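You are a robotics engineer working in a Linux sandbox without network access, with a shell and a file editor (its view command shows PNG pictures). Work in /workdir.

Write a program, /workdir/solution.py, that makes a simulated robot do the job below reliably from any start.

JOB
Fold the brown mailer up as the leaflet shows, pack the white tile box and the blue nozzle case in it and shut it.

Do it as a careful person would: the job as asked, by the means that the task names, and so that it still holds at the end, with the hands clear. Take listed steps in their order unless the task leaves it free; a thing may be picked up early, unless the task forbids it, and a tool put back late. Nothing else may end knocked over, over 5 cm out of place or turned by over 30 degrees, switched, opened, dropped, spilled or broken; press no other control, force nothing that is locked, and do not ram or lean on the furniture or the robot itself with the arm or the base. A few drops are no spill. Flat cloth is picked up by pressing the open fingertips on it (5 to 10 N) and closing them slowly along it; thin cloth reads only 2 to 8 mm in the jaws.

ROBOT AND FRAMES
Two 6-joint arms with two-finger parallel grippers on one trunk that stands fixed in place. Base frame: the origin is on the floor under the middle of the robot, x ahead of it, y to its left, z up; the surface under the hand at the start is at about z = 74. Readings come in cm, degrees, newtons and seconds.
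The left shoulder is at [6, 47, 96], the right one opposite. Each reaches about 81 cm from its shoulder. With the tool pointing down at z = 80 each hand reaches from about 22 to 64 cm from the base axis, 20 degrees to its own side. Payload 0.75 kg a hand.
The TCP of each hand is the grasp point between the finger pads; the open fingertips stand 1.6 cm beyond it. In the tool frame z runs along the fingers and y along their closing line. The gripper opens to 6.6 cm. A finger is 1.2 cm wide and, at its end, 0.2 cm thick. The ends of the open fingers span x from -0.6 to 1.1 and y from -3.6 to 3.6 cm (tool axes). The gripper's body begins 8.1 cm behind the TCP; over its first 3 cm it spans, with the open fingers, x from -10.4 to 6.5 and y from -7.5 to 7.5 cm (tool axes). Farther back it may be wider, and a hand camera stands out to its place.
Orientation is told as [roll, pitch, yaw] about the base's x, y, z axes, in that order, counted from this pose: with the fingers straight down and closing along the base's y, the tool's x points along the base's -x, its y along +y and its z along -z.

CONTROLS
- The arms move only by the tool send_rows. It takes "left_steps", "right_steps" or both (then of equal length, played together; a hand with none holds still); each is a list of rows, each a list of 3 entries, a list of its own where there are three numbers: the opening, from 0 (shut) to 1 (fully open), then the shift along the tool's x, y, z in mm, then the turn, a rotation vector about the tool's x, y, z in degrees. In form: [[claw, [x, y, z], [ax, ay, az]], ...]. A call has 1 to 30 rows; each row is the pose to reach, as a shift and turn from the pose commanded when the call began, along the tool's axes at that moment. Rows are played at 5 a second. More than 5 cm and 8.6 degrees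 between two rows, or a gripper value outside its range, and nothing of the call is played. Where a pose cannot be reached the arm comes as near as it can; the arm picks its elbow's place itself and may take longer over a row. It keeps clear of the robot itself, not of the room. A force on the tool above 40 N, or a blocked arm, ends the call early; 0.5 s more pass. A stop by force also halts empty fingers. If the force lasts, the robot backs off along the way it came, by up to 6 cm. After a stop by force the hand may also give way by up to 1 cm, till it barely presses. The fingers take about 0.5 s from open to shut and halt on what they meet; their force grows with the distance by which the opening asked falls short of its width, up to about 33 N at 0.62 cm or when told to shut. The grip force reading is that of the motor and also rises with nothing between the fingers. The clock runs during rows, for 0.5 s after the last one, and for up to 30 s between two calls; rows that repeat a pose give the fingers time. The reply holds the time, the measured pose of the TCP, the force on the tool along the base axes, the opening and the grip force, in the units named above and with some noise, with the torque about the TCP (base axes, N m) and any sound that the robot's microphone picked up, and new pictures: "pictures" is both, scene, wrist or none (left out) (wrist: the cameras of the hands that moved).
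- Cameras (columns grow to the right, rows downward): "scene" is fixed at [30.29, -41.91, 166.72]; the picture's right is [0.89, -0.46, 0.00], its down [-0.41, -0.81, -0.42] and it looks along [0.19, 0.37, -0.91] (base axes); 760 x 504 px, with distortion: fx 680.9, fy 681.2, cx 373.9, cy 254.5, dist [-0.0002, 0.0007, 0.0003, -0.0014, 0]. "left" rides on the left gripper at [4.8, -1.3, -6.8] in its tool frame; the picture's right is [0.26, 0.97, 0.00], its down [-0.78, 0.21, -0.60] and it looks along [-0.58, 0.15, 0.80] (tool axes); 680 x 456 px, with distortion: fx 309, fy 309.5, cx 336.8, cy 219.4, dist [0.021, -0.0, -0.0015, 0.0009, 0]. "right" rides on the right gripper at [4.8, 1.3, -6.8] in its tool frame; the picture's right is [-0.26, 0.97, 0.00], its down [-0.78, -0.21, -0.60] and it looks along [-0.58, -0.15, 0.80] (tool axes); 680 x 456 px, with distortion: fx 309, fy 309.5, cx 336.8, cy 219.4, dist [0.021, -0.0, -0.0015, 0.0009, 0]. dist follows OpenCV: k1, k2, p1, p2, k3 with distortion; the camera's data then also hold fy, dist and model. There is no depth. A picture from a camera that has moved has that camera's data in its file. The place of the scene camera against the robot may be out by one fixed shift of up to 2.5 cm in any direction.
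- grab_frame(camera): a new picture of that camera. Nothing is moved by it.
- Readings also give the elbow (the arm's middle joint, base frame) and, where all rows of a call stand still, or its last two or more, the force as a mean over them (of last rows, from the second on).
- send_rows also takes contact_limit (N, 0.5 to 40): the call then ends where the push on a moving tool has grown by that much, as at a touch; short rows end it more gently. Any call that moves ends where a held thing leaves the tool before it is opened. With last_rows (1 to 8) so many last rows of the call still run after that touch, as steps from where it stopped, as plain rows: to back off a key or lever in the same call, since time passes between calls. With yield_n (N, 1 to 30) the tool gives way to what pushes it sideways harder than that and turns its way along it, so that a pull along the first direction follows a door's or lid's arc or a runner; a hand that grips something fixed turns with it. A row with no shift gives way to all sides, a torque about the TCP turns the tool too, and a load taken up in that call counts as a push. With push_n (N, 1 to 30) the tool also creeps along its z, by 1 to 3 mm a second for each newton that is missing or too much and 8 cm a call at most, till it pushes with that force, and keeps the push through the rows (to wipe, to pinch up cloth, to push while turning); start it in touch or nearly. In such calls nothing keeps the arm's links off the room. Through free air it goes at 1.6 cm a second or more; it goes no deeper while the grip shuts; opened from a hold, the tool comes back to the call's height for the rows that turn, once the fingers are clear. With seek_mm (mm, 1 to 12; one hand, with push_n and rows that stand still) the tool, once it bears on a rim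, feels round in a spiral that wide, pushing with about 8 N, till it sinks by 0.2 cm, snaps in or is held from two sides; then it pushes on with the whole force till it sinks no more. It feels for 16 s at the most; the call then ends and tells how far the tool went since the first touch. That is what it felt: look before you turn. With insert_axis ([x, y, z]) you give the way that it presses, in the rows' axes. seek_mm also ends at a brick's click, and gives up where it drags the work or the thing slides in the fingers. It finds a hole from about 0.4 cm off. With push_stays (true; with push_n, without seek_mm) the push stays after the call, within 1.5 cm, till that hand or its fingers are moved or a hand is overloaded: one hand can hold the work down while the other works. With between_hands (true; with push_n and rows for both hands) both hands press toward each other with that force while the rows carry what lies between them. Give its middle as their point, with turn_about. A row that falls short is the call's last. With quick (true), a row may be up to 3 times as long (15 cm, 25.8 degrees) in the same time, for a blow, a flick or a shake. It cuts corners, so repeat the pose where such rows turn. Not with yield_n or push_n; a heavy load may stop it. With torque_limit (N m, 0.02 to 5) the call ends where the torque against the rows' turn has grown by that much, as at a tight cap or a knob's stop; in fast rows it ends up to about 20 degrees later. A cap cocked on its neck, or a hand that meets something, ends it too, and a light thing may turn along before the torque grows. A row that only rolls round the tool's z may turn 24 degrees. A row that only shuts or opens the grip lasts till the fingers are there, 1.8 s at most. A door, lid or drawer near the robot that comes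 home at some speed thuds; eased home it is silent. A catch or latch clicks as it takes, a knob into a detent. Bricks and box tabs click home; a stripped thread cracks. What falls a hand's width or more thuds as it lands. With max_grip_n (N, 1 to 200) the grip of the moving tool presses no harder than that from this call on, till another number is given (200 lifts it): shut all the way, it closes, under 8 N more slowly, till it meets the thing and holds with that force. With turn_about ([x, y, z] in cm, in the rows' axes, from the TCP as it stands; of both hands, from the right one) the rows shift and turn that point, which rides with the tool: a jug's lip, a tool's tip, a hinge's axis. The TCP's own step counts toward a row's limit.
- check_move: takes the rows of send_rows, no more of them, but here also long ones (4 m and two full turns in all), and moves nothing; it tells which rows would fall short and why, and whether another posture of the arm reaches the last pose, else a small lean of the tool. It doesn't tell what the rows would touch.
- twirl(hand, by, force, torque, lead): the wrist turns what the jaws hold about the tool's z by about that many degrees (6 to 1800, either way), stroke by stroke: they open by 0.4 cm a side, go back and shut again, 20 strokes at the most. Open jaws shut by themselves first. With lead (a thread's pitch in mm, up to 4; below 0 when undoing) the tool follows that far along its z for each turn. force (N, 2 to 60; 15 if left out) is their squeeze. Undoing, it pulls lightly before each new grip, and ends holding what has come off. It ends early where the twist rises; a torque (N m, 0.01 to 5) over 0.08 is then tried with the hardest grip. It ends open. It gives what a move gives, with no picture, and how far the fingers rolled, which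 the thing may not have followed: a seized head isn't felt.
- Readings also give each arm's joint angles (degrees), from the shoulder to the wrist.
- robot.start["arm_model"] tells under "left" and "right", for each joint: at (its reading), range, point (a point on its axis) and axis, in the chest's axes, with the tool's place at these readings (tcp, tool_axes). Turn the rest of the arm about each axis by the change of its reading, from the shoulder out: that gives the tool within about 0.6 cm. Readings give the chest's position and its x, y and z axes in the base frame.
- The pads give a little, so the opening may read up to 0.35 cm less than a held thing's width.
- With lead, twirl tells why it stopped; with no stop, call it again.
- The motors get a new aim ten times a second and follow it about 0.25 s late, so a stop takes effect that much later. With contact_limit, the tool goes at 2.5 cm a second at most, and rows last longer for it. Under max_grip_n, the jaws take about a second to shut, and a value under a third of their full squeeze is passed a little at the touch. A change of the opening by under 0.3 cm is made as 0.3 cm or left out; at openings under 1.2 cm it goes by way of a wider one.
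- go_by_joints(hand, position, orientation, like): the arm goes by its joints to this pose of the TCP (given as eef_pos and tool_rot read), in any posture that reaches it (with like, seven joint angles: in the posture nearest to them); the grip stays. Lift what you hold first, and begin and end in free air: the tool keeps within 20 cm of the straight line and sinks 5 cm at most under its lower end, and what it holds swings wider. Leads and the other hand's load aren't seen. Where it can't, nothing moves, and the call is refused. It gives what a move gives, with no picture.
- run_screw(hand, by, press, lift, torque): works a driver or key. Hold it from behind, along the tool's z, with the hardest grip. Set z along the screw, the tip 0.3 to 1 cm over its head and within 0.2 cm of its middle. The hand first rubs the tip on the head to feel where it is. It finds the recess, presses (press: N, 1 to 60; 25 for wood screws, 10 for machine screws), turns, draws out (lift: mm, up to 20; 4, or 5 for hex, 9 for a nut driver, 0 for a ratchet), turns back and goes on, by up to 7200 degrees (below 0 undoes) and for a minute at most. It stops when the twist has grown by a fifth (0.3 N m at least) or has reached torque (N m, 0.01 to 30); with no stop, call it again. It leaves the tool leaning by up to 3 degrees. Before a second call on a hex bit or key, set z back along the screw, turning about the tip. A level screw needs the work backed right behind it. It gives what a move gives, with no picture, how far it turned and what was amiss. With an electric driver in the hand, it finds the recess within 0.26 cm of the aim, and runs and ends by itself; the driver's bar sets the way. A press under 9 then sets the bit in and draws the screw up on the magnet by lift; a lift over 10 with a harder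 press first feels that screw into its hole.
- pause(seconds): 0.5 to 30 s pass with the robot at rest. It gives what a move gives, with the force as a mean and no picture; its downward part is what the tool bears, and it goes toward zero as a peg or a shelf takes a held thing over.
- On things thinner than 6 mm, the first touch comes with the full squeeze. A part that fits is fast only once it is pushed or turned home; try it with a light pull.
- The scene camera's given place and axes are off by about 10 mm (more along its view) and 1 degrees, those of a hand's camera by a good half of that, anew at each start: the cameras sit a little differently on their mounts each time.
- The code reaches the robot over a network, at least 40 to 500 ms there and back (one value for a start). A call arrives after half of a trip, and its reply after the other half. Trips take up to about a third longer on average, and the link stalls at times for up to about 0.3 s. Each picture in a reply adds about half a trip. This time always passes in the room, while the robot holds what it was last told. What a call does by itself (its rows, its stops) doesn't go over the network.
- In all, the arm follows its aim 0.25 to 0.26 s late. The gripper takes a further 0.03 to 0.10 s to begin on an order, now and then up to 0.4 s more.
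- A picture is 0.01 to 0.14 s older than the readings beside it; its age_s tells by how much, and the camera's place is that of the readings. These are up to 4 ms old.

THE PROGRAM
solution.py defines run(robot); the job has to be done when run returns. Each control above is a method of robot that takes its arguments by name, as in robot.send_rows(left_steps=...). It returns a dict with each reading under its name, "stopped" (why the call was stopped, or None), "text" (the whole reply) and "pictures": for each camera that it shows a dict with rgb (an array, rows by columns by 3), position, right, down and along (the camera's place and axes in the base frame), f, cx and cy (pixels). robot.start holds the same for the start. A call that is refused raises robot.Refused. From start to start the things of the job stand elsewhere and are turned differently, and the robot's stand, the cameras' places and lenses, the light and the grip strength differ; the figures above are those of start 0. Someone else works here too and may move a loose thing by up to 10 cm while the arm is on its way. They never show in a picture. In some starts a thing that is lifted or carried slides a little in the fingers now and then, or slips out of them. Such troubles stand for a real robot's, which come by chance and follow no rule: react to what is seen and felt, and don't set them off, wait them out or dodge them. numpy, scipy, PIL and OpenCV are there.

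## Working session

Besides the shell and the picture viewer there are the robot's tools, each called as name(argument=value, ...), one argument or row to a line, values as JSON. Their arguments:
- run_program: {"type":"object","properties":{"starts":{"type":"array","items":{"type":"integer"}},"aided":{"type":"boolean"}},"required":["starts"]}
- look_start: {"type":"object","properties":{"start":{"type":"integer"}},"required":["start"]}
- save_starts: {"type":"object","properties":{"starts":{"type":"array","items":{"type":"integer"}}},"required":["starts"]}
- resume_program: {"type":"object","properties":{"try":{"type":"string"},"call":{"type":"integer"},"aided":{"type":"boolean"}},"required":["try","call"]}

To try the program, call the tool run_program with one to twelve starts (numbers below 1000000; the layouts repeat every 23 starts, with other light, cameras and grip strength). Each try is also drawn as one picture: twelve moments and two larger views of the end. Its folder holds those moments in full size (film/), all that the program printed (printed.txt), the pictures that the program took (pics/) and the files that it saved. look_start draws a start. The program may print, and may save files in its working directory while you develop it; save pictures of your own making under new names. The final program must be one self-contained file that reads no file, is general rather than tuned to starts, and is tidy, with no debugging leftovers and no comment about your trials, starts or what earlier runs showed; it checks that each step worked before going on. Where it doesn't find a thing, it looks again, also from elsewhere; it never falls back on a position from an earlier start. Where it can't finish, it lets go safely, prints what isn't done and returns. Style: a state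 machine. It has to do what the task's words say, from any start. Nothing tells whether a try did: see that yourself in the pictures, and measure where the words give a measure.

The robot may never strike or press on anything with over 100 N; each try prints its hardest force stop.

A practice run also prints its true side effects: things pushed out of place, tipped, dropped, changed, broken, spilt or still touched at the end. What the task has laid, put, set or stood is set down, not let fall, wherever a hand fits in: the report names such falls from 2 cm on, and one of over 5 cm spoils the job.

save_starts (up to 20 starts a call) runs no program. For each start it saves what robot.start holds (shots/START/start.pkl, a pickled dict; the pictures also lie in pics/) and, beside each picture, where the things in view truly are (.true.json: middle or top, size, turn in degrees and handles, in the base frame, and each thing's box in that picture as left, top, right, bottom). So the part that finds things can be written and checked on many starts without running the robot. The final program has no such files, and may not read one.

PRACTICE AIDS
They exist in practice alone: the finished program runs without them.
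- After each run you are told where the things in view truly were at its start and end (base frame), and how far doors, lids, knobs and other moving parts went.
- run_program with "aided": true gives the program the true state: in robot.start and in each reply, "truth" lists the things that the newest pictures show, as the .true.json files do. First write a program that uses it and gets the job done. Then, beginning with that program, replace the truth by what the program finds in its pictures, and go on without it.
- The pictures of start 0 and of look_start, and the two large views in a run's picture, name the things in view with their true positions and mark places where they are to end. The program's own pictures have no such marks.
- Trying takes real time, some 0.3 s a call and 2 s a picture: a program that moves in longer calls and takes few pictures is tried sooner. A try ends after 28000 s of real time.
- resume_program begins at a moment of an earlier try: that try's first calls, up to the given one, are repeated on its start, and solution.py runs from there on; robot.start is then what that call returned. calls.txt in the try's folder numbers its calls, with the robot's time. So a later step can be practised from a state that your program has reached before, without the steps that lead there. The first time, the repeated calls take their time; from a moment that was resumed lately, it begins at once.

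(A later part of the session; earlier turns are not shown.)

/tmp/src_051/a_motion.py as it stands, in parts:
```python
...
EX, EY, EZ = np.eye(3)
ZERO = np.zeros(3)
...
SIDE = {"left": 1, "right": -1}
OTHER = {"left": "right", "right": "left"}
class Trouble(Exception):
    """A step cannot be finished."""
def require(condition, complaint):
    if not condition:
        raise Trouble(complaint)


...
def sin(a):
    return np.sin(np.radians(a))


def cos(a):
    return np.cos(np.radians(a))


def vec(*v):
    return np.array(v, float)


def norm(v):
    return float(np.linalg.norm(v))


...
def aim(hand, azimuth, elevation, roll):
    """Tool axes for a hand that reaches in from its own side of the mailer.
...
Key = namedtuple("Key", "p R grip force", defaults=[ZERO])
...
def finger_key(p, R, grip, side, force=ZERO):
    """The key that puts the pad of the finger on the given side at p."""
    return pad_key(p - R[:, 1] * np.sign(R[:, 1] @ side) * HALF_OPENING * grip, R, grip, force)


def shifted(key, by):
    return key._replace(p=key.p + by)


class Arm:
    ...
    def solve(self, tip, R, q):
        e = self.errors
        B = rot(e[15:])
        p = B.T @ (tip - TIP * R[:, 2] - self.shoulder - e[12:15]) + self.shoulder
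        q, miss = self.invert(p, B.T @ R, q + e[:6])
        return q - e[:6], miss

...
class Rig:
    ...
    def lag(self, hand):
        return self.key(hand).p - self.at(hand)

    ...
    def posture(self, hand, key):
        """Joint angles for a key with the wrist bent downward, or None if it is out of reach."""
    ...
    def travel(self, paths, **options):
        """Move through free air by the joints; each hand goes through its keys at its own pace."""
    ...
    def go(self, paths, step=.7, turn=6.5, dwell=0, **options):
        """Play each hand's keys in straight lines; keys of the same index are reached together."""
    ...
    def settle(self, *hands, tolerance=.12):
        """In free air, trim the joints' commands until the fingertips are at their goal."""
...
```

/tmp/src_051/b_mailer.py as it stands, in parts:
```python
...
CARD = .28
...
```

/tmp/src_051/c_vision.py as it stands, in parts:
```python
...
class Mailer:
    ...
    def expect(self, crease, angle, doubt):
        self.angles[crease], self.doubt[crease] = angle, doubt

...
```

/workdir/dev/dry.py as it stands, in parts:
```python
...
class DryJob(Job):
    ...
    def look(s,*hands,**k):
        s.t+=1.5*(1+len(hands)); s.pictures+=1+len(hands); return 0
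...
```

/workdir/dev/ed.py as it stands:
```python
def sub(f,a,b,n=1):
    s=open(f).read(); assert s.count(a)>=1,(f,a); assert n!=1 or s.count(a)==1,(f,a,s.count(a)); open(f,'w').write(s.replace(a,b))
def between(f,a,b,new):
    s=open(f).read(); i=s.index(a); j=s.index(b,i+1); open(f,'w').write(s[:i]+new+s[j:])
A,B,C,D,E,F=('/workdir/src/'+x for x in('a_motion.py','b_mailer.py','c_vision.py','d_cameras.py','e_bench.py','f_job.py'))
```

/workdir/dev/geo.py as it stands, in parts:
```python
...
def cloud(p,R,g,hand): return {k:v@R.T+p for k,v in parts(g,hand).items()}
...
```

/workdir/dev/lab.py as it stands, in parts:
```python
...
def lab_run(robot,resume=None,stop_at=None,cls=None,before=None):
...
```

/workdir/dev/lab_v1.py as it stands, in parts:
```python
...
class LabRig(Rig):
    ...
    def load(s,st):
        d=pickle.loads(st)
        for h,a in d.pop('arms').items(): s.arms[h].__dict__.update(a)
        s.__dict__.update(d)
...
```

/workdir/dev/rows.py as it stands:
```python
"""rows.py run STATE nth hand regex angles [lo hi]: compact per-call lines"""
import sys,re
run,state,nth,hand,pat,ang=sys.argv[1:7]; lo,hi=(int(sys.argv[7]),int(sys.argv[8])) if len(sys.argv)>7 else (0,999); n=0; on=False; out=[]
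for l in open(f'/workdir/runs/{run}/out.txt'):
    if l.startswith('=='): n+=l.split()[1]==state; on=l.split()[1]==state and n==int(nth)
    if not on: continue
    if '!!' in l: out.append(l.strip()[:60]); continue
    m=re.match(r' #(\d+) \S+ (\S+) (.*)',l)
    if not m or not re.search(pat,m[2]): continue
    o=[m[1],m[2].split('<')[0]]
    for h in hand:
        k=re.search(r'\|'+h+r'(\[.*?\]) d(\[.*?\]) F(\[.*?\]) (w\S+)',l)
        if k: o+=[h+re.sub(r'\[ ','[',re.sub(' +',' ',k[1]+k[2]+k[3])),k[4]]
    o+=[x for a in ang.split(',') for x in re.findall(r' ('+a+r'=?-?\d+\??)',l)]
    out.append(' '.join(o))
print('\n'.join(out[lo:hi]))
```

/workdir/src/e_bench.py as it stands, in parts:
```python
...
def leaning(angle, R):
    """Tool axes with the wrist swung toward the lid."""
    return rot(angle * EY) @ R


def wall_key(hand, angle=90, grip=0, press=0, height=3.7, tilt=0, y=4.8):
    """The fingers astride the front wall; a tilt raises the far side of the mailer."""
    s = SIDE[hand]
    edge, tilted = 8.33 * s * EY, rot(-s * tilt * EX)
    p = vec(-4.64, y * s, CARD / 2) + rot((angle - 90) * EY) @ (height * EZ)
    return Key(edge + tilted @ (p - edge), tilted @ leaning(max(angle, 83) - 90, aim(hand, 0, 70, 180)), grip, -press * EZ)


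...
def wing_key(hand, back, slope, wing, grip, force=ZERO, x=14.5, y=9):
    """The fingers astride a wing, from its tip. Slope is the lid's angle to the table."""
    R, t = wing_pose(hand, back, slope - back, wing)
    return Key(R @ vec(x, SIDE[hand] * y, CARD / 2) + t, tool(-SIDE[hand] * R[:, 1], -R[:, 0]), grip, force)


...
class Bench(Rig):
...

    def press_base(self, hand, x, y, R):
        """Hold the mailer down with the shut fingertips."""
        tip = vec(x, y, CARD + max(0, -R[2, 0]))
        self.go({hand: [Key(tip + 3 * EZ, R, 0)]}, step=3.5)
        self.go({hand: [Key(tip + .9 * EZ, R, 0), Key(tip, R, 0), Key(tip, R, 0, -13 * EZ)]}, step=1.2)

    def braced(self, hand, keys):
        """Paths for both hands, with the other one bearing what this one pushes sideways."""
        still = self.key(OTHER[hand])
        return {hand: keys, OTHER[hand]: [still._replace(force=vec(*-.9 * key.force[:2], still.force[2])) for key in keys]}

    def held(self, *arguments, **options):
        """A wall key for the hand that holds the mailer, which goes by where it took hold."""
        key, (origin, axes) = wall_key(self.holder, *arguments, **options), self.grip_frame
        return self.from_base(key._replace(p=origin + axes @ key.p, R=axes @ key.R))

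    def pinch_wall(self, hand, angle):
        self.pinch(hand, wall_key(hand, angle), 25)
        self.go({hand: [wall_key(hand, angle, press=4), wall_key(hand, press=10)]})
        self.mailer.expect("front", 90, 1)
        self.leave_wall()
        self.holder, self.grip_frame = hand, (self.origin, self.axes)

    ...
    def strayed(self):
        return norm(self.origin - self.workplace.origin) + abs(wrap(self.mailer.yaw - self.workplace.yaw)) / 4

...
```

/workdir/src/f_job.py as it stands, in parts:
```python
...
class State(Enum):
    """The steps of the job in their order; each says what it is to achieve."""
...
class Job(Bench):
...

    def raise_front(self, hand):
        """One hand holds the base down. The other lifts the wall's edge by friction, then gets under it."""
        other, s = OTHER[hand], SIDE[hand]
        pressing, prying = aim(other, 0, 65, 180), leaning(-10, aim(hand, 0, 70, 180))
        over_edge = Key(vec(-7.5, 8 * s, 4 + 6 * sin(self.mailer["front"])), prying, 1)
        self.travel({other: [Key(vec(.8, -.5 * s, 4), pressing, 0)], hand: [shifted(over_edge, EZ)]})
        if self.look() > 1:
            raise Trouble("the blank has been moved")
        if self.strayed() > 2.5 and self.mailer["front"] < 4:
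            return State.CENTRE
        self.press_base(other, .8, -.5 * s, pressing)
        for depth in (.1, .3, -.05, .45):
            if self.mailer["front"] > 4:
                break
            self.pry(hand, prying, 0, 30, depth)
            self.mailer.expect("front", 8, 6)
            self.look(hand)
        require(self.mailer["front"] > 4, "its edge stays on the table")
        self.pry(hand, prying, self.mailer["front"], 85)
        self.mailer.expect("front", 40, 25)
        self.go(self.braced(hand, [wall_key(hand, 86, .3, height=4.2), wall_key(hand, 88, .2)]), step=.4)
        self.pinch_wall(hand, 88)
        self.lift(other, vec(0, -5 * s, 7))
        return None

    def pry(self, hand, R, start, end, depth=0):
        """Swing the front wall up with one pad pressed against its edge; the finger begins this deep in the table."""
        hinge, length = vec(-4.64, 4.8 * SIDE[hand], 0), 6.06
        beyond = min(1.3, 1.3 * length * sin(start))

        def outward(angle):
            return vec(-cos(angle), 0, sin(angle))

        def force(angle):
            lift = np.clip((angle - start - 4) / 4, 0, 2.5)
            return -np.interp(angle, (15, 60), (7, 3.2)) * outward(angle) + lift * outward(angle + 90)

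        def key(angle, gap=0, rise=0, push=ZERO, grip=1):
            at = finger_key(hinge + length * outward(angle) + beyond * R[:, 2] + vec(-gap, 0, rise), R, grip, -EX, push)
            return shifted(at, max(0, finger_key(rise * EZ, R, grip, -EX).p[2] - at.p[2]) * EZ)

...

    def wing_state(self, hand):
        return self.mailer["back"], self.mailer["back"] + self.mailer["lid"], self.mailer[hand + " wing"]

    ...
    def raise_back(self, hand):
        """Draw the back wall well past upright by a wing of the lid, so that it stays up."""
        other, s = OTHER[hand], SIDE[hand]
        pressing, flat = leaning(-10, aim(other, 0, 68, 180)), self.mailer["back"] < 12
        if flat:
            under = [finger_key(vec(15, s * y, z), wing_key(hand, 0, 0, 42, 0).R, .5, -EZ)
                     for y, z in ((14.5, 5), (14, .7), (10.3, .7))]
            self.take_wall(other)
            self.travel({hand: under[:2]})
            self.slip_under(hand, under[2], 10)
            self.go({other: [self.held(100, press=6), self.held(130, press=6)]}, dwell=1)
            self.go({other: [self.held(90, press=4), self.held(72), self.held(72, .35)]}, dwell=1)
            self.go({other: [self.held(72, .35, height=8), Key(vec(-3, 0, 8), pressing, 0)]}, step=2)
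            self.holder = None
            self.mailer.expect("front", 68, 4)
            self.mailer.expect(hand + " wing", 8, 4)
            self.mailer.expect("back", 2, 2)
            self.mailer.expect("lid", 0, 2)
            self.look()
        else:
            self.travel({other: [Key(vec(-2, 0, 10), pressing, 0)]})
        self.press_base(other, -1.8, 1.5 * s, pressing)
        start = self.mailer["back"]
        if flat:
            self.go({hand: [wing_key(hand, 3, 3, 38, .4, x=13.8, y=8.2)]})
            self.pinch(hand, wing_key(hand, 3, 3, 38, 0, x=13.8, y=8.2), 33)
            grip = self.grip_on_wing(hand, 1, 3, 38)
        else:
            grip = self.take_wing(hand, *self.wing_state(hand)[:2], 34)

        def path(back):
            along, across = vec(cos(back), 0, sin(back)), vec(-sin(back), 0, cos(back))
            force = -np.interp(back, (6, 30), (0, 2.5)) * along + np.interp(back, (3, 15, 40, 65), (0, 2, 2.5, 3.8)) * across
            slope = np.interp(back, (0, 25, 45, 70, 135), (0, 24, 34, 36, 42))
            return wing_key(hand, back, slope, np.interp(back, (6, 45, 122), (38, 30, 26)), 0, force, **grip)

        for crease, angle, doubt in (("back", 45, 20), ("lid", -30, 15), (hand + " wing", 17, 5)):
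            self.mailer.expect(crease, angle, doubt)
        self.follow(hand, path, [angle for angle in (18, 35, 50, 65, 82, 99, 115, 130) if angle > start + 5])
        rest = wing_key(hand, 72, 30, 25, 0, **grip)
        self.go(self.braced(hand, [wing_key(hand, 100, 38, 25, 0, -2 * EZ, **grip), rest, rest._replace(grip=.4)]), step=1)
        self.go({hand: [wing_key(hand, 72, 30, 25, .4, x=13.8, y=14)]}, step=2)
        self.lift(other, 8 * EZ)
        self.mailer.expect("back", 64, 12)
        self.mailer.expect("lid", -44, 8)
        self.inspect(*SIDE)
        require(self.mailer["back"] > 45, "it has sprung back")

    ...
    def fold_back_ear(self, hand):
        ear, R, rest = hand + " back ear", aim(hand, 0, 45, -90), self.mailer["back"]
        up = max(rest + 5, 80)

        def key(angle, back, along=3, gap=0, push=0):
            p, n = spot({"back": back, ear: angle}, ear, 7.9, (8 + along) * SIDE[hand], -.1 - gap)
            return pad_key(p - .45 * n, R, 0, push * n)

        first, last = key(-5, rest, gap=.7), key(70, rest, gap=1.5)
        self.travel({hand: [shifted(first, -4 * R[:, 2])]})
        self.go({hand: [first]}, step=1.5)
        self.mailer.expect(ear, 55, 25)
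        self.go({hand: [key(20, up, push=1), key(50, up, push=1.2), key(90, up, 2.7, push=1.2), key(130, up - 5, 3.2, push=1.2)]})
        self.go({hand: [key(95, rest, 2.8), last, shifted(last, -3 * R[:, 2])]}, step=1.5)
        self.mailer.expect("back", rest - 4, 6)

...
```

```bash
cd /workdir; cp -r src /tmp/src_055; cat dev/geo.py | head -50; python3 dev/rows.py 051_start2 BACK 1 l 'follow|raise_back' B,L,lW 2>&1 | tail -14; sed -n 1,60p dev/dry.py
```

```text
import numpy as np, cv2, pickle
from kin import *
np.set_printoptions(precision=2,suppress=True,linewidth=170)
def cs(a): return np.cos(np.radians(a)),np.sin(np.radians(a))
def arc(cx,cy,r,a0,a1,n): return [(cx+r*np.cos(a),cy+r*np.sin(a)) for a in np.radians(np.linspace(a0,a1,n))]
def rect(x0,x1,y0,y1): return [(x0,y0),(x1,y0),(x1,y1),(x0,y1)]
def sym(h): return h+[(x,-y) for x,y in h[::-1]]
PAN={'base':(None,None,None,rect(-4.64,4.64,-8.33,8.33)),
 'F':('base',(-4.64,0),(-1,0),sym(arc(-10.7,0,1.1,15,90,4)+[(-10.7,8),(-4.64,8)])),
 'B':('base',(4.64,0),(1,0),rect(4.64,10.75,-8,8)),
 'L':('B',(10.75,0),(1,0),rect(10.75,19.7,-7.2,7.2)),
 'T':('L',(19.7,0),(1,0),sym([(19.7,6.7)]+arc(22.9,4.4,2.3,90,0,5)))}
for n,s in(('l',1),('r',-1)):
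    m=lambda P,sx=1:[(sx*x,s*y) for x,y in P]
    ear=[(4.95,8),(10.55,8),(10.45,9.7),(8.9,12.2),(5.3,12.2),(4.95,11.9)]
    PAN[n+'FE']=('F',(0,8*s),(0,s),m(ear,-1)); PAN[n+'BE']=('B',(0,8*s),(0,s),m(ear))
    PAN[n+'W']=('L',(0,7.2*s),(0,s),m([(10.95,7.2),(11.6,9.2),(13,11),(14.9,12.3),(17.2,12.3),(19.1,7.2)]))
    PAN[n+'O']=('base',(0,8.33*s),(0,s),m(rect(-4.78,4.78,8.33,14.43)))
    PAN[n+'P']=(n+'O',(0,14.43*s),(0,s),m(rect(-4.38,4.38,14.43,15.1)))
    PAN[n+'I']=(n+'P',(0,15.1*s),(0,s),m([(-4.35,15.1),(4.35,15.1),(4.05,21.05),(-4.05,21.05)]))
def frames(A):
    T={}
    for n,(par,pt,d,_) in PAN.items():
        if par is None: T[n]=(np.eye(3),np.zeros(3)); continue
        R,t=T[par]; Q=rod(np.array([d[1],-d[0],0.]),np.radians(A.get(n,0))); p=np.array([*pt,.14]); T[n]=(R@Q,t+R@(p-Q@p))
    return T
def on(A,n,x,y,z=.14): R,t=frames(A)[n]; return R@[x,y,z]+t
DT={}
for n,v in PAN.items():
    im=np.full((700,700),255,np.uint8); cv2.fillPoly(im,[np.round((np.array(v[3])+35)*10).astype(np.int32)],0); DT[n]=cv2.distanceTransform(im,cv2.DIST_L2,5)/10
def blk(x0,x1,y0,y1,b0,b1,d=.6):
    g=[np.linspace(a,b,max(2,int(abs(b-a)/d)+1)) for a,b in((x0,x1),(y0,y1),(-b0,-b1))]; P=np.stack(np.meshgrid(*g,indexing='ij'),-1)
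    k=np.ones(P.shape[:3],bool); k[1:-1,1:-1,1:-1]=0; return P[k]
def fing():
    o=[]
    for b in np.arange(0,9.7,.35):
        u=min(b/7,1); o.append(blk(-.1-2.7*u,1+1.3*u,0,.25+2.45*u,b,b+.01,.4))
    return np.vstack(o)
FG=fing()
def parts(g,hand):
    w=3.3*g; cy=-1.3 if hand=='left' else 1.3; f=FG+[0,w,0]; near=FG[:,2]>-1.3
    P={'tip+':f[near],'tip-':f[near]*[1,-1,1],'f+':f[~near],'f-':f[~near]*[1,-1,1],'rail':blk(-3.3,3.3,-7.6,7.6,9.7,12.3),'cam':blk(3.5,6.3,cy-1.4,cy+1.4,7.8,10.5),
       'mount':blk(-10.6,-4,-2.2,2.2,11,15.5),'body':blk(-3.3,3.3,-3.5,3.5,12.3,24,1.)}
    return P
def cloud(p,R,g,hand): return {k:v@R.T+p for k,v in parts(g,hand).items()}
def clear(p,R,g,hand,A,lim=1.0):
    T=frames(A); out={}
    for k,P in cloud(p,R,g,hand).items():
        if P[:,2].min()<lim and k[:3]!='tip': out[k+'/table']=round(P[:,2].min(),1)
        for n,(Q,t) in T.items():
128 raise_back:341 l[14.1 8.5 1.2][0.3 0.5 0. ][3 2 2] w2.68 B=5 lW=14
129 pinch:134 l[14. 8.4 1.2][0.3 0.4 0. ][4 -1 3] w0.2 L=2 lW=38
130 follow:377 l[13.3 8.4 3.9][-0.1 0. 0.1][16 -6 -12] w0.2 B=19 lW=35
131 follow:377 l[12. 8.5 6.1][-0.2 0.1 0.2][17 -5 -9] w0.2 B=36 L=-2 lW=32
132 follow:377 l[10.6 8.5 7.5][-0.3 0.1 0.2][16 -4 -9] w0.2 B=51 L=-11 lW=29
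133 follow:377 l[9.2 8.6 8.4][-0.3 0.1 0.2][16 -4 -7] w0.2 B=64 L=-22 lW=28
134 follow:377 l[7.5 8.6 9. ][-0.3 0.1 0.2][15 -5 -6] w0.2 B=81 L=-37 lW=27
135 follow:377 l[5.7 8.6 9.1][-0.2 0.1 0.3][14 -6 -5] w0.22 B=97 L=-51 lW=26
136 follow:377 l[4.5 8.8 8.9][0.3 0.2 0.6][9 -1 6] w0.22 B=105 L=-57 lW=24
137 follow:377 l[2.9 8.7 7.9][0.2 0.2 0.4][3 4 12] w0.2 B=124 L=-80 lW=23
138 raise_back:357 l[8.9 8.4 8.4][-0.2 -0.1 0.3][-9 4 5] w2.68 B=66 L=-38 lW=18
139 raise_back:358 l[7.3 13.2 10.3][-0.5 -0.2 0.4][9 -5 -8] w2.68 B=56 L=-35 lW=17
140 raise_back:359 B=56 L=-35 lW=17
141 inspect:123 l[2.9 14.6 19.1][0. 0.5 0.1][1 0 -6] w6.6 B=56? L=-35? lW=17
import sys; sys.path.insert(0,'/workdir/dev')
import lab; lab.DRY=True
from lab import *
import geo,json
def truths(i):
    T={}
    for c in('left','right','scene'):
        d=json.load(open(f'/workdir/shots/{i}/pics/000_{c}.true.json')); T.update({t['name']:t for t in d['things']})
    return T
class Fake:
    class Refused(Exception): pass
    def __init__(s,start): s.start=start
class DryCameras(Cameras):
    def view(s,camera):
        g=s.rig; g.t+=.5; g.pictures+=1
        if camera!='scene': return None
        if not hasattr(s,'sv'):
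            s.sv=View(g.robot.start['pictures']['scene'],*s.scene,vec(1,1,1.5,1,1,1)); ch,_=g.real.adjust([s.sv],np.full(6,1e-3)); s.sv=s.sv.moved(ch[-6:])
        return s.sv
    def sight(s,v): return True
    def calibrate(s): return s.rig.mailer or s.rig.real
class DryJob(Job):
    def __init__(s,i,verbose=False):
        s.T=truths(i); m=s.T['brown mailer']; s.real=Mailer(vec(*m['centre'][:2],74),wrap(m['yaw']+90)); s.t=0; s.pictures=0; s.verbose=verbose
        s.things={t:Place(vec(*s.T[n]['centre'][:2],74),s.T[n]['yaw']) for t,n in NAMES.items() if n in s.T}; s.low=[]; s.carried=None; s.calls=0; s.said=set()
        super().__init__(Fake(pickle.load(open(f'/workdir/shots/{i}/start.pkl','rb')))); s.cameras.__class__=DryCameras
    def call(s,control,**k):
        for a in s.arms.values(): a.measured=a.goal.copy(); a.width=max(a.grip*6.6,.3)
        s.calls+=1; s.t+=.8+.2*len(k.get('left_steps') or k.get('right_steps') or []); return {'stopped':None,'text':''}
    def look(s,*hands,**k):
        s.t+=1.5*(1+len(hands)); s.pictures+=1+len(hands); return 0
    def make_room(s):
        if os.environ.get('WP'):
            x,y,a=map(float,os.environ['WP'].split(',')); s.workplace=Mailer(vec(x,y,74),a); s.things={TILES:Place(vec(40,42,74),0),NOZZLES:Place(vec(40,-42,74),0)}; s.places=dict(s.things); return
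        return super().make_room()
    def spot_thing(s,thing,*a): s.t+=.5; s.pictures+=1; return s.things.get(thing) if sys._getframe(1).f_code.co_name!='set_down' or len(a[0])==2 else None
    def find(s,*things):
        s.stand_back(*LOOKOUTS[0]); s.places.update({t:s.things[t] for t in things})
    def check_grip(s,*a): pass
    def pick(s,thing):
        s.carried=thing; return super().pick(thing)
    def pull_nearer(s,hand,thing):
        super().pull_nearer(hand,thing); p=s.origin+s.axes@s.at(hand); p[2]=74; print('   pulled',thing.name,s.things[thing].p,'->',p); s.things[thing]=s.things[thing]._replace(p=p)
    def set_down(s,hand,thing,key):
        p=s.origin+s.axes@(key.p+.45*key.R[:,0]); p[2]=74; new=Place(p,heading(s.axes@key.R[:,0])); 
        if s.state is State.CLEAR: print('   park',thing.name,s.things[thing].p[:2],'->',p[:2],hand)
        s.things[thing]=new; super().set_down(hand,thing,key); s.carried=None
    def latch(s,hand): super().latch(hand); return True
    def play(s,plan,**k):
        travel=sys._getframe(1).f_code.co_name=='travel'; a={SHORT[c]:v for c,v in s.mailer.angles.items()} if s.mailer else {}; worst={}; ap=99
        def bad(n,v): worst[n]=min(round(v,1),worst.get(n,99))
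        n=len(next(iter(plan.values())))
        for i in range(n-1,-1,-1 if travel else -3):
            K={h:(*s.local(*s.arms[h].tip(plan[h][i][0])),plan[h][i][1]) if h in plan else s.key(h)[:3] for h in SIDE}
            if norm(K['left'][0]-K['right'][0])<35: ap=min(ap,geo.apart(K['left'],K['right']))
            for h in plan:
                if K[h][0][2]>22: continue
                if travel and a:
                    for m,v in geo.clear(*K[h],h,a,1.0).items(): bad(h[0]+':'+m,v)
                P=np.vstack(list(geo.cloud(*K[h],h).values())); W=P@s.axes.T+s.origin
```

```bash
cd /workdir; cat > /tmp/e.py <<'EOF'
import sys; sys.path.insert(0,'/workdir/dev')
from ed import *
between(F,'''    def raise_front(self, hand):''','''    def wing_state(self''','''    def raise_front(self, hand):
        """One hand holds the base down. The other lifts the wall's edge by friction, then gets under it."""
        other, s = OTHER[hand], SIDE[hand]
        prying = leaning(-10, aim(hand, 0, 70, 180))
        # Friction holds only while the blank stands still, so the first hold is in line with the push.
        in_line = Key(vec(3.7, 4 * s, 5), leaning(25, aim(other, 0, 56, 180)), 0)
        aside = Key(vec(.8, -.5 * s, 4), aim(other, 0, 65, 180), 0)
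        over_edge = Key(vec(-7.5, 8 * s, 5 + 6 * sin(self.mailer["front"])), prying, 1)
        flat = self.mailer["front"] < 5
        self.travel({other: [in_line if flat else aside], hand: [over_edge]})
        require(self.look() < 1, "the blank has been moved")
        if flat:
            if self.strayed() > 2.5:
                return State.CENTRE
            self.press_base(other, in_line)
            for depth in (-.1, .05, -.2):
                self.pry(hand, prying, 0, 30, depth)
                self.mailer.expect("front", 8, 6)
                self.look(hand)
                if self.mailer["front"] > 5:
                    break
            else:
                raise Trouble("its edge stays on the table")
            self.lift(other, 3 * EZ)
        self.press_base(other, aside)
        self.look(hand)
        self.pry(hand, prying, self.mailer["front"], 85)
        self.mailer.expect("front", 40, 25)
        self.go(self.braced(hand, [wall_key(hand, 86, .3, height=4.2), wall_key(hand, 88, .2)]), step=.4)
        self.pinch_wall(hand, 88)
        self.lift(other, vec(0, -5 * s, 7))
        return None

    def pry(self, hand, R, start, end, depth=0):
        """Swing the front wall up with one pad pressed against its edge; the finger is aimed this deep into the table."""
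        hinge, length = vec(-4.64, 4.8 * SIDE[hand], 0), 6.06
        beyond = min(1.3, 1.3 * length * sin(start))

        def outward(angle):
            return vec(-cos(angle), 0, sin(angle))

        def force(angle):
            lift = np.clip((angle - start - 4) / 4, 0, 2.5)
            return -np.interp(angle, (15, 60), (7, 3.2)) * outward(angle) + lift * outward(angle + 90)

        def key(angle, gap=0, rise=0, push=ZERO, grip=1):
            at = finger_key(hinge + length * outward(angle) + beyond * R[:, 2] + vec(-gap, 0, rise), R, grip, -EX, push)
            return shifted(at, max(0, finger_key(rise * EZ, R, grip, -EX).p[2] - at.p[2]) * EZ)

        self.go({hand: [key(start, .8, 2.5), key(start, .6, 1)]}, step=2)
        self.settle(hand)
        self.go({hand: [key(start, .5, rise) for rise in (.6, .3, -depth)]})
        self.go(self.braced(hand, [key(start, gap, -depth) for gap in (.25, 0)]
                            + [key(start, 0, -depth, share * force(start)) for share in (.25, .5, .75, 1)]))
        angles = [angle for angle in start + np.degrees(np.r_[.15:1.1:.15, 1.3:9:.3] / length) if angle <= max(end, start + 2)]
        self.go(self.braced(hand, [key(a, push=force(a), grip=np.interp(a, (50, 85), (1, .5))) for a in angles]))
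        if end < 80:
            last = angles[-1]
            self.go(self.braced(hand, [key(last, push=force(last) / 2), key(last), key(last, .5), key(last, 1.2)]))

''')
sub(E,'''    def press_base(self, hand, x, y, R):
        """Hold the mailer down with the shut fingertips."""
        tip = vec(x, y, CARD + max(0, -R[2, 0]))
        self.go({hand: [Key(tip + 3 * EZ, R, 0)]}, step=3.5)
        self.go({hand: [Key(tip + .9 * EZ, R, 0), Key(tip, R, 0), Key(tip, R, 0, -13 * EZ)]}, step=1.2)
''','''    def press_base(self, hand, above):
        """Hold the mailer down with the shut fingertips, straight below a key."""
        key = above._replace(p=vec(*above.p[:2], CARD + max(0, -above.R[2, 0])))
        self.go({hand: [shifted(key, 3 * EZ)]}, step=3.5)
        self.go({hand: [shifted(key, .9 * EZ), key, key._replace(force=-13 * EZ)]}, step=1.2)
''')
sub(F,'''        pressing, flat = leaning(-10, aim(other, 0, 68, 180)), self.mailer["back"] < 12
''','''        pressing = Key(vec(-2.7, 1.5 * s, 8), leaning(-10, aim(other, 0, 68, 180)), 0)
        flat = self.mailer["back"] < 12
''')
sub(F,'''self.held(72, .35, height=8), Key(vec(-3, 0, 8), pressing, 0)]''','''self.held(72, .35, height=8), pressing]''')
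sub(F,'''[Key(vec(-2, 0, 10), pressing, 0)]''','''[shifted(pressing, 2 * EZ)]''')
sub(F,'''self.press_base(other, -1.8, 1.5 * s, pressing)''','''self.press_base(other, pressing)''')
sub(F,'''            slope = np.interp(back, (0, 25, 45, 70, 135), (0, 24, 34, 36, 42))
            return wing_key(hand, back, slope, np.interp(back, (6, 45, 122), (38, 30, 26)), 0, force, **grip)
''','''            slope = np.interp(back, (0, 25, 45, 70, 120, 150), (0, 24, 34, 36, 44, 58))
            return wing_key(hand, back, slope, np.interp(back, (6, 45, 110, 150), (38, 30, 27, 42)), 0, force, **grip)
''')
sub(F,'''(18, 35, 50, 65, 82, 99, 115, 130) if angle > start + 5])
        rest = wing_key(hand, 72, 30, 25, 0, **grip)
        self.go(self.braced(hand, [wing_key(hand, 100, 38, 25, 0, -2 * EZ, **grip), rest, rest._replace(grip=.4)]), step=1)
        self.go({hand: [wing_key(hand, 72, 30, 25, .4, x=13.8, y=14)]}, step=2)
        self.lift(other, 8 * EZ)
        self.mailer.expect("back", 64, 12)
        self.mailer.expect("lid", -44, 8)
''','''(18, 35, 50, 65, 82, 99, 116, 133, 149) if angle > start + 5])
        rest = wing_key(hand, 80, 34, 25, 0, **grip)
        easing = [wing_key(hand, 125, 46, 32, 0, -2 * EZ, **grip), wing_key(hand, 100, 38, 25, 0, -EZ, **grip)]
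        self.go(self.braced(hand, easing + [rest, rest._replace(grip=.4)]), step=1)
        self.go({hand: [wing_key(hand, 80, 34, 25, .4, x=13.8, y=14)]}, step=2)
        self.lift(other, 8 * EZ)
        self.mailer.expect("back", 68, 12)
        self.mailer.expect("lid", -44, 8)
''')
sub(F,'''require(self.mailer["back"] > 45, "it has sprung back")''','''require(self.mailer["back"] > 56, "it has sprung back")''')
sub(F,'''        self.go({hand: [key(95, rest, 2.8), last,''','''        if norm(self.lag(hand)) > 1.8:
            self.mailer.expect(ear, 15, 25)
        self.go({hand: [key(95, rest, 2.8), last,''')
sub(F,'''        self.mailer.expect(ear, 55, 25)''','''        self.mailer.expect(ear, 55, 32)''')
EOF
python3 /tmp/e.py; python3 dev/dry.py LEFT_SIDE 0 2 2>&1 | tail -30;  WP=35.3,-3,0 python3 dev/dry.py LEFT_SIDE 0 2>&1 | tail; WP=36.5,2,3 python3 dev/dry.py LEFT_SIDE 0 2>&1 | tail
```

```text
--- layout 0 blank [ 39.3 -17.6] -7 [array([43.8, 12. ]), array([ 60.2, -37. ])]
   park tile box [43.8 12. ] -> [56. 32.] left
   go pry:289<raise_front:256 apart 5.3 r:trunk=17.6
TROUBLE a pose is out of the left arm's reach at ['raise_back:357', 'follow:380', 'go:277', 'joints:235', 'require:25']
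   end BACK t=211 workplace [35.3  0. ] 0
--- layout 2 blank [ 35.6 -19.1] 11 [array([44.7, 13.2]), array([ 57.6, -42.1])]
   park tile box [44.7 13.2] -> [52. 30.] left
   go pry:289<raise_front:256 apart 5.3 r:trunk=17.6
TROUBLE a pose is out of the left arm's reach at ['raise_back:357', 'follow:380', 'go:277', 'joints:235', 'require:25']
   end BACK t=211 workplace [35.3 -3. ] 0
--- layout 0 blank [ 39.3 -17.6] -7 [array([43.8, 12. ]), array([ 60.2, -37. ])]
== SURVEY 0s calls 0 pics 0
== CLEAR 49s calls 14 pics 14
== CENTRE 49s calls 14 pics 14
== CALIBRATE 66s calls 18 pics 17
== FRONT 98s calls 26 pics 34
   go pry:289<raise_front:256 apart 5.3 r:trunk=17.6
== BACK 147s calls 45 pics 39
TROUBLE a pose is out of the left arm's reach at ['raise_back:357', 'follow:380', 'go:277', 'joints:235', 'require:25']
   end BACK t=185 workplace [35.3 -3. ] 0
--- layout 0 blank [ 39.3 -17.6] -7 [array([43.8, 12. ]), array([ 60.2, -37. ])]
== SURVEY 0s calls 0 pics 0
== CLEAR 49s calls 14 pics 14
== CENTRE 49s calls 14 pics 14
== CALIBRATE 69s calls 19 pics 17
== FRONT 101s calls 27 pics 34
== BACK 150s calls 46 pics 39
TROUBLE a pose is out of the left arm's reach at ['raise_back:357', 'follow:380', 'go:277', 'joints:235', 'require:25']
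   end BACK t=188 workplace [36.5  2. ] 3
```

```bash
cd /workdir; cat > /tmp/r.py <<'EOF'
import sys; sys.path.insert(0,'/workdir/dev')
import lab; from lab import *
import geo
print=builtins.print
g=pickle.load(open('runs/051_start2/ck_117_BACK.pkl','rb'))
a=g.arms['left']; print(a.limits.T)
for oy in (-3,2):
  g.origin=vec(35.3,oy,74); g.axes=np.eye(3)
  q0=g.posture('left',wing_key('left',45,34,30,0,x=13.8,y=8.3))
  for back,slope,wing in ((99,40,27),(130,42,26),(149,42,26),(149,50,26),(149,58,26),(149,58,15),(149,42,35),(149,50,35),(149,58,42),(149,42,42),(149,50,20)):
    k=wing_key('left',back,slope,wing,0,x=13.8,y=8.3)
    q=q0
    for u in np.linspace(0,1,6): 
        kk=wing_key('left',45+(back-45)*u,34+(slope-34)*u,30+(wing-30)*u,0,x=13.8,y=8.3); q,m=a.solve(g.origin+kk.p,kk.R,q)
    print(oy,back,slope,wing,q.round(0),round(m,2),{n:round(P[:,2].min(),1) for n,P in geo.cloud(k.p,k.R,0,'left').items() if n in('rail','cam','body','mount')})
EOF
python3 /tmp/r.py
```

```text
[[-175. -104.    2. -175. -105. -175.]
 [ 175.   70.  178.  175.  126.  175.]]
-3 99 40 27 [  37.   36.  117.  138.   50. -114.] 0.0 {'rail': np.float64(4.6), 'cam': np.float64(7.1), 'mount': np.float64(13.4), 'body': np.float64(8.3)}
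-3 130 42 26 [  40.   37.  122.  145.   55. -122.] 0.0 {'rail': np.float64(3.1), 'cam': np.float64(5.5), 'mount': np.float64(12.0), 'body': np.float64(6.7)}
-3 149 42 26 [  42.   39.  123.  148.   57. -125.] 0.0 {'rail': np.float64(1.6), 'cam': np.float64(3.9), 'mount': np.float64(10.5), 'body': np.float64(5.1)}
-3 149 50 26 [  43.   40.  124.  154.   61. -136.] 0.0 {'rail': np.float64(1.7), 'cam': np.float64(3.2), 'mount': np.float64(10.8), 'body': np.float64(4.8)}
-3 149 58 26 [  45.   41.  126.  159.   66. -146.] 0.0 {'rail': np.float64(2.0), 'cam': np.float64(2.6), 'mount': np.float64(11.0), 'body': np.float64(4.5)}
-3 149 58 15 [  39.   46.  121.  143.   74. -141.] 0.0 {'rail': np.float64(0.7), 'cam': np.float64(1.7), 'mount': np.float64(9.8), 'body': np.float64(3.1)}
-3 149 42 35 [  46.   35.  125.  160.   47. -130.] 0.0 {'rail': np.float64(3.1), 'cam': np.float64(4.8), 'mount': np.float64(11.8), 'body': np.float64(6.7)}
-3 149 50 35 [  49.   36.  126.  168.   53. -142.] 0.0 {'rail': np.float64(3.1), 'cam': np.float64(4.0), 'mount': np.float64(12.0), 'body': np.float64(6.2)}
-3 149 58 42 [  55.   36.  128.  178.   55. -157.] 3.56 {'rail': np.float64(3.9), 'cam': np.float64(3.6), 'mount': np.float64(12.7), 'body': np.float64(6.4)}
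-3 149 42 42 [  50.   32.  124.  171.   39. -136.] 0.0 {'rail': np.float64(4.3), 'cam': np.float64(5.5), 'mount': np.float64(12.8), 'body': np.float64(7.8)}
-3 149 50 20 [  40.   43.  122.  146.   67. -134.] 0.0 {'rail': np.float64(0.9), 'cam': np.float64(2.7), 'mount': np.float64(10.0), 'body': np.float64(3.9)}
2 99 40 27 [  31.   34.  123.  133.   55. -115.] 0.0 {'rail': np.float64(4.6), 'cam': np.float64(7.1), 'mount': np.float64(13.4), 'body': np.float64(8.3)}
2 130 42 26 [  33.   35.  128.  139.   60. -124.] 0.0 {'rail': np.float64(3.1), 'cam': np.float64(5.5), 'mount': np.float64(12.0), 'body': np.float64(6.7)}
2 149 42 26 [  35.   38.  130.  142.   63. -127.] 0.0 {'rail': np.float64(1.6), 'cam': np.float64(3.9), 'mount': np.float64(10.5), 'body': np.float64(5.1)}
2 149 50 26 [  36.   39.  131.  148.   67. -138.] 0.0 {'rail': np.float64(1.7), 'cam': np.float64(3.2), 'mount': np.float64(10.8), 'body': np.float64(4.8)}
2 149 58 26 [  37.   40.  133.  152.   72. -148.] 0.0 {'rail': np.float64(2.0), 'cam': np.float64(2.6), 'mount': np.float64(11.0), 'body': np.float64(4.5)}
2 149 58 15 [  31.   45.  127.  136.   78. -144.] 0.0 {'rail': np.float64(0.7), 'cam': np.float64(1.7), 'mount': np.float64(9.8), 'body': np.float64(3.1)}
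2 149 42 35 [  40.   33.  132.  154.   53. -131.] 0.0 {'rail': np.float64(3.1), 'cam': np.float64(4.8), 'mount': np.float64(11.8), 'body': np.float64(6.7)}
2 149 50 35 [  42.   34.  134.  161.   59. -142.] 0.0 {'rail': np.float64(3.1), 'cam': np.float64(4.0), 'mount': np.float64(12.0), 'body': np.float64(6.2)}
2 149 58 42 [  49.   34.  136.  178.   61. -156.] 0.84 {'rail': np.float64(3.9), 'cam': np.float64(3.6), 'mount': np.float64(12.7), 'body': np.float64(6.4)}
2 149 42 42 [  44.   29.  133.  165.   44. -135.] 0.0 {'rail': np.float64(4.3), 'cam': np.float64(5.5), 'mount': np.float64(12.8), 'body': np.float64(7.8)}
2 149 50 20 [  33.   42.  129.  140.   72. -136.] 0.0 {'rail': np.float64(0.9), 'cam': np.float64(2.7), 'mount': np.float64(10.0), 'body': np.float64(3.9)}
```

```bash
cd /workdir; cat > /tmp/e.py <<'EOF'
import sys; sys.path.insert(0,'/workdir/dev')
from ed import *
sub(F,'(0, 24, 34, 36, 44, 58))','(0, 24, 34, 36, 44, 54))')
sub(F,'(38, 30, 27, 42))','(38, 30, 27, 30))')
sub(F,'wing_key(hand, 125, 46, 32, 0','wing_key(hand, 125, 46, 27, 0')
EOF
python3 /tmp/e.py; python3 dev/dry.py LEFT_SIDE 0 2 2>&1 | tail -30;  WP=35.3,-4,-3 python3 dev/dry.py LEFT_SIDE 0 2>&1 | tail -4; WP=36.5,2,3 python3 dev/dry.py LEFT_SIDE 0 2>&1 | tail -4
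cat > solution.py <<'EOF'
import sys; sys.path.insert(0,'/workdir/dev')
from lab import *
def run(robot): lab_run(robot,resume=('051_start0',89),stop_at='RIGHT_SIDE')
EOF
```

```text
--- layout 0 blank [ 39.3 -17.6] -7 [array([43.8, 12. ]), array([ 60.2, -37. ])]
   park tile box [43.8 12. ] -> [56. 32.] left
   go pry:289<raise_front:256 apart 5.3 r:trunk=17.6
   end LEFT_SIDE t=304 workplace [35.3  0. ] 0
--- layout 2 blank [ 35.6 -19.1] 11 [array([44.7, 13.2]), array([ 57.6, -42.1])]
   park tile box [44.7 13.2] -> [52. 30.] left
   go pry:289<raise_front:256 apart 5.3 r:trunk=17.6
   end LEFT_SIDE t=304 workplace [35.3 -3. ] 0
== CALIBRATE 66s calls 18 pics 17
== FRONT 99s calls 26 pics 34
TROUBLE a pose is out of the left arm's reach at ['<lambda>:56', 'raise_front:249', 'travel:255', 'require:25']
   end FRONT t=99 workplace [35.3 -4. ] -3
== BACK 150s calls 46 pics 39
== RIGHT_EARS 204s calls 70 pics 43
== LEFT_EARS 240s calls 83 pics 46
   end LEFT_SIDE t=280 workplace [36.5  2. ] 3
```

```bash
cd /workdir; sed -i 's/leaning(25, aim(other, 0, 56, 180))/leaning(17, aim(other, 0, 56, 180))/' src/f_job.py; sed -n 60,90p dev/dry.py; WP=36.8,-5,-4 python3 dev/dry.py LEFT_SIDE 0 2>&1 | tail -7;  WP=36.8,-5,4 python3 dev/dry.py LEFT_SIDE 0 2>&1 | tail -7; python3 dev/dry.py BACK 0 | tail -3
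```

```text
                P=np.vstack(list(geo.cloud(*K[h],h).values())); W=P@s.axes.T+s.origin
                if W[:,0].min()<17.6: bad(h[0]+':trunk',W[:,0].min())
                if s.state.name not in('SURVEY','CLEAR','CENTRE') and not s.carried: s.low.append(P[P[:,2]<3.3][::5])
                for t,pl in s.things.items():
                    if t is s.carried: continue
                    U=(W-pl.p)@rot(pl.yaw*EZ); d=np.linalg.norm(np.maximum(np.abs(U-t.height/2*EZ)-vec(*t[1:])/2,0),axis=1).min()
                    if d<1.2: bad(h[0]+':'+t.name,d)
                for nm,t in s.T.items():
                    if 'leaflet' in nm and 'size' in t and len(t['size'])==3:
                        U=(W-t['centre'])@rot(t['yaw']*EZ); d=np.linalg.norm(np.maximum(np.abs(U)-vec(*t['size'])/2,0),axis=1).min()
                        if d<2: bad(h[0]+':leaflet',d)
        if worst or ap<1.8:
            line=('   PATH ' if travel else '   go ')+where()+f' apart {ap} '+geo.fmt(worst)
            if line not in s.said: print(line); s.said.add(line)
        return super().play(plan,**k)
    def steps(s):
        def wrapped(state,f):
            def g():
                if s.stop_at==state.name: raise Stop()
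                if s.verbose: print(f"== {state.name} {s.t:.0f}s calls {s.calls} pics {s.pictures}")
                try: return f()
                except Trouble as e:
                    print('TROUBLE',e,'at',[f'{x.name}:{x.lineno}' for x in traceback.extract_tb(e.__traceback__) if '/src' in x.filename][-5:]); raise Stop()
            return g
        return {k:wrapped(k,f) for k,f in super().steps().items()}
if __name__=='__main__':
    stop=sys.argv[1]
    for i in map(int,sys.argv[2:]):
        g=DryJob(i,len(sys.argv)==3); g.stop_at=stop; print(f'--- layout {i} blank {g.real.origin[:2]} {g.real.yaw:.0f}',[p.p[:2] for p in g.things.values()])
        try: g.run()
        except Stop: pass
== CLEAR 49s calls 14 pics 14
== CENTRE 49s calls 14 pics 14
== CALIBRATE 66s calls 18 pics 17
   PATH refine_calibration:230 apart 24.1 r:nozzle case=1.1
== FRONT 98s calls 26 pics 34
TROUBLE a pose is out of the left arm's reach at ['<lambda>:56', 'raise_front:249', 'travel:255', 'require:25']
   end FRONT t=98 workplace [36.8 -5. ] -4
== CENTRE 49s calls 14 pics 14
== CALIBRATE 66s calls 18 pics 17
== FRONT 98s calls 26 pics 34
== BACK 146s calls 45 pics 39
== RIGHT_EARS 201s calls 69 pics 43
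== LEFT_EARS 236s calls 82 pics 46
   end LEFT_SIDE t=277 workplace [36.8 -5. ] 4
== FRONT 124s calls 38 pics 38
   go pry:289<raise_front:256 apart 4.5 r:trunk=17.6
   end BACK t=173 workplace [35.3  0. ] 0
```

```bash
cd /workdir; sed -i 's/Key(vec(3.7, 4 \* s, 5), leaning(17, aim(other, 0, 56, 180))/Key(vec(3.5, 4.2 * s, 5), leaning(13, aim(other, 0, 56, 180))/' src/f_job.py; WP=36.8,-5,-4 python3 dev/dry.py BACK 0 2>&1 | tail -2; python3 dev/dry.py BACK 0 | tail -3
```

```text
TROUBLE a pose is out of the left arm's reach at ['raise_front:254', 'press_base:142', 'go:277', 'joints:235', 'require:25']
   end FRONT t=105 workplace [36.8 -5. ] -4
== FRONT 124s calls 38 pics 38
   go pry:289<raise_front:256 apart 4.2 r:trunk=17.6
   end BACK t=173 workplace [35.3  0. ] 0
```

resume_program(
  try="051_start0",
  call=89,
  aided=true,
)

```text
start 0: the program ran to its end; ended at 626 s after 269 calls; force stops 0; side effects: lab mailer front is still touched; picture: runs/056_start0/film.png
truly, at the start (base frame, cm): brown mailer middle [39.3, -17.6, 74.1], turned -97.0 degrees; white tile box middle [43.8, 12.0, 74.8], turned -64.0 degrees; brown mailer inside top [39.7, -17.6, 74.3], turned -97.0 degrees; blue nozzle case middle [60.2, -37.0, 74.9], turned -65.0 degrees; brown mailer right inner wall middle [37.2, -35.6, 74.1], turned to -0.0 degrees (shut 90.0, open 0.0); brown mailer right wall top middle [37.6, -32.3, 74.1], turned to -0.0 degrees (shut 90.0, open 0.0); brown mailer right outer wall middle [38.0, -28.9, 74.1], turned to -0.0 degrees (shut 90.0, open 0.0); brown mailer right front ear middle [30.6, -26.7, 74.1], turned to -0.0 degrees (shut 90.0, open 0.0); brown mailer right back ear middle [45.6, -28.4, 74.1], turned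 to 0.0 degrees (shut 90.0, open 0.0); brown mailer right lid wing middle [53.3, -28.7, 74.1], turned to 0.0 degrees (shut 90.0, open 0.0); brown mailer left front ear middle [32.9, -6.8, 74.1], turned to -0.0 degrees (shut 90.0, open 0.0); brown mailer front wall middle [31.6, -16.7, 74.1], turned to 0.0 degrees (shut 90.0, open 0.0); brown mailer back wall middle [46.9, -18.5, 74.1], turned to -0.0 degrees (shut 90.0, open 0.0); brown mailer left inner wall middle [41.3, 0.4, 74.1], turned to -0.0 degrees (shut 90.0, open 0.0); brown mailer left wall top middle [40.9, -2.9, 74.1], turned to -0.0 degrees (shut 90.0, open 0.0); brown mailer left outer wall middle [40.5, -6.3, 74.1], turned to -0.0 degrees (shut 90.0, open 0.0)
truly, at the end (base frame, cm): brown mailer middle [36.3, 0.7, 74.2], turned -88.0 degrees; white tile box middle [52.1, 32.1, 74.8], turned -25.0 degrees; brown mailer inside top [36.7, 0.7, 74.3], turned -88.0 degrees; blue nozzle case middle [60.2, -37.0, 74.9], turned -65.0 degrees; brown mailer right front ear middle [34.0, -7.3, 77.0], turned to 92.0 degrees (shut 90.0, open 0.0); brown mailer front wall middle [31.7, 0.5, 77.2], turned to 90.5 degrees (shut 90.0, open 0.0); brown mailer left wall top middle [36.1, 8.7, 80.3], turned to 83.8 degrees (shut 90.0, open 0.0); brown mailer left lid wing middle [43.5, 10.2, 83.8], turned to 18.1 degrees (shut 90.0, open 0.0); brown mailer right back ear middle [39.6, -8.2, 77.1], turned to 60.3 degrees (shut 90.0, open 0.0); brown mailer right outer wall middle [36.7, -10.7, 74.2], turned to 0.7 degrees (shut 90.0, open 0.0); brown mailer left inner wall middle [36.1, 8.3, 77.4], turned to 95.4 degrees (shut 90.0, open 0.0); brown mailer left outer wall middle [36.1, 9.0, 77.2], turned to 89.6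 degrees (shut 90.0, open 0.0); brown mailer left back ear middle [38.7, 8.8, 77.1], turned to 89.4 degrees (shut 90.0, open 0.0); brown mailer back wall middle [41.0, 0.8, 77.2], turned to 89.3 degrees (shut 90.0, open 0.0); brown mailer right wall top middle [36.8, -14.1, 74.2], turned to 0.9 degrees (shut 90.0, open 0.0); brown mailer lid middle [44.3, 0.9, 83.3], turned to -46.0 degrees (shut 90.0, open 0.0)
truly, parts that move: brown mailer right inner wall turns from 90 (shut) to 0 (open) degrees: -0 at the start, -0.1 to 0.2 on the way, 0.1 at the end; brown mailer right wall top turns from 90 (shut) to 0 (open) degrees: -0 at the start, -0 to 2.3 on the way, 0.9 at the end; brown mailer right outer wall turns from 90 (shut) to 0 (open) degrees: -0 at the start, -0.9 to 8.3 on the way, 0.7 at the end; brown mailer right front ear turns from 90 (shut) to 0 (open) degrees: -0 at the start, -0 to 172 on the way, 92 at the end; brown mailer right back ear turns from 90 (shut) to 0 (open) degrees: 0 at the start, -17.5 to 120.3 on the way, 60.3 at the end; brown mailer right lid wing turns from 90 (shut) to 0 (open) degrees: 0 at the start, -10.6 to 1.3 on the way, -1.1 at the end; brown mailer left front ear turns from 90 (shut) to 0 (open) degrees: -0 at the start, -0 to 172 on the way, 89.4 at the end; brown mailer front wall turns from 90 (shut) to 0 (open) degrees: 0 at the start, 0 to 132.2 on the way, 90.5 at the end
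```

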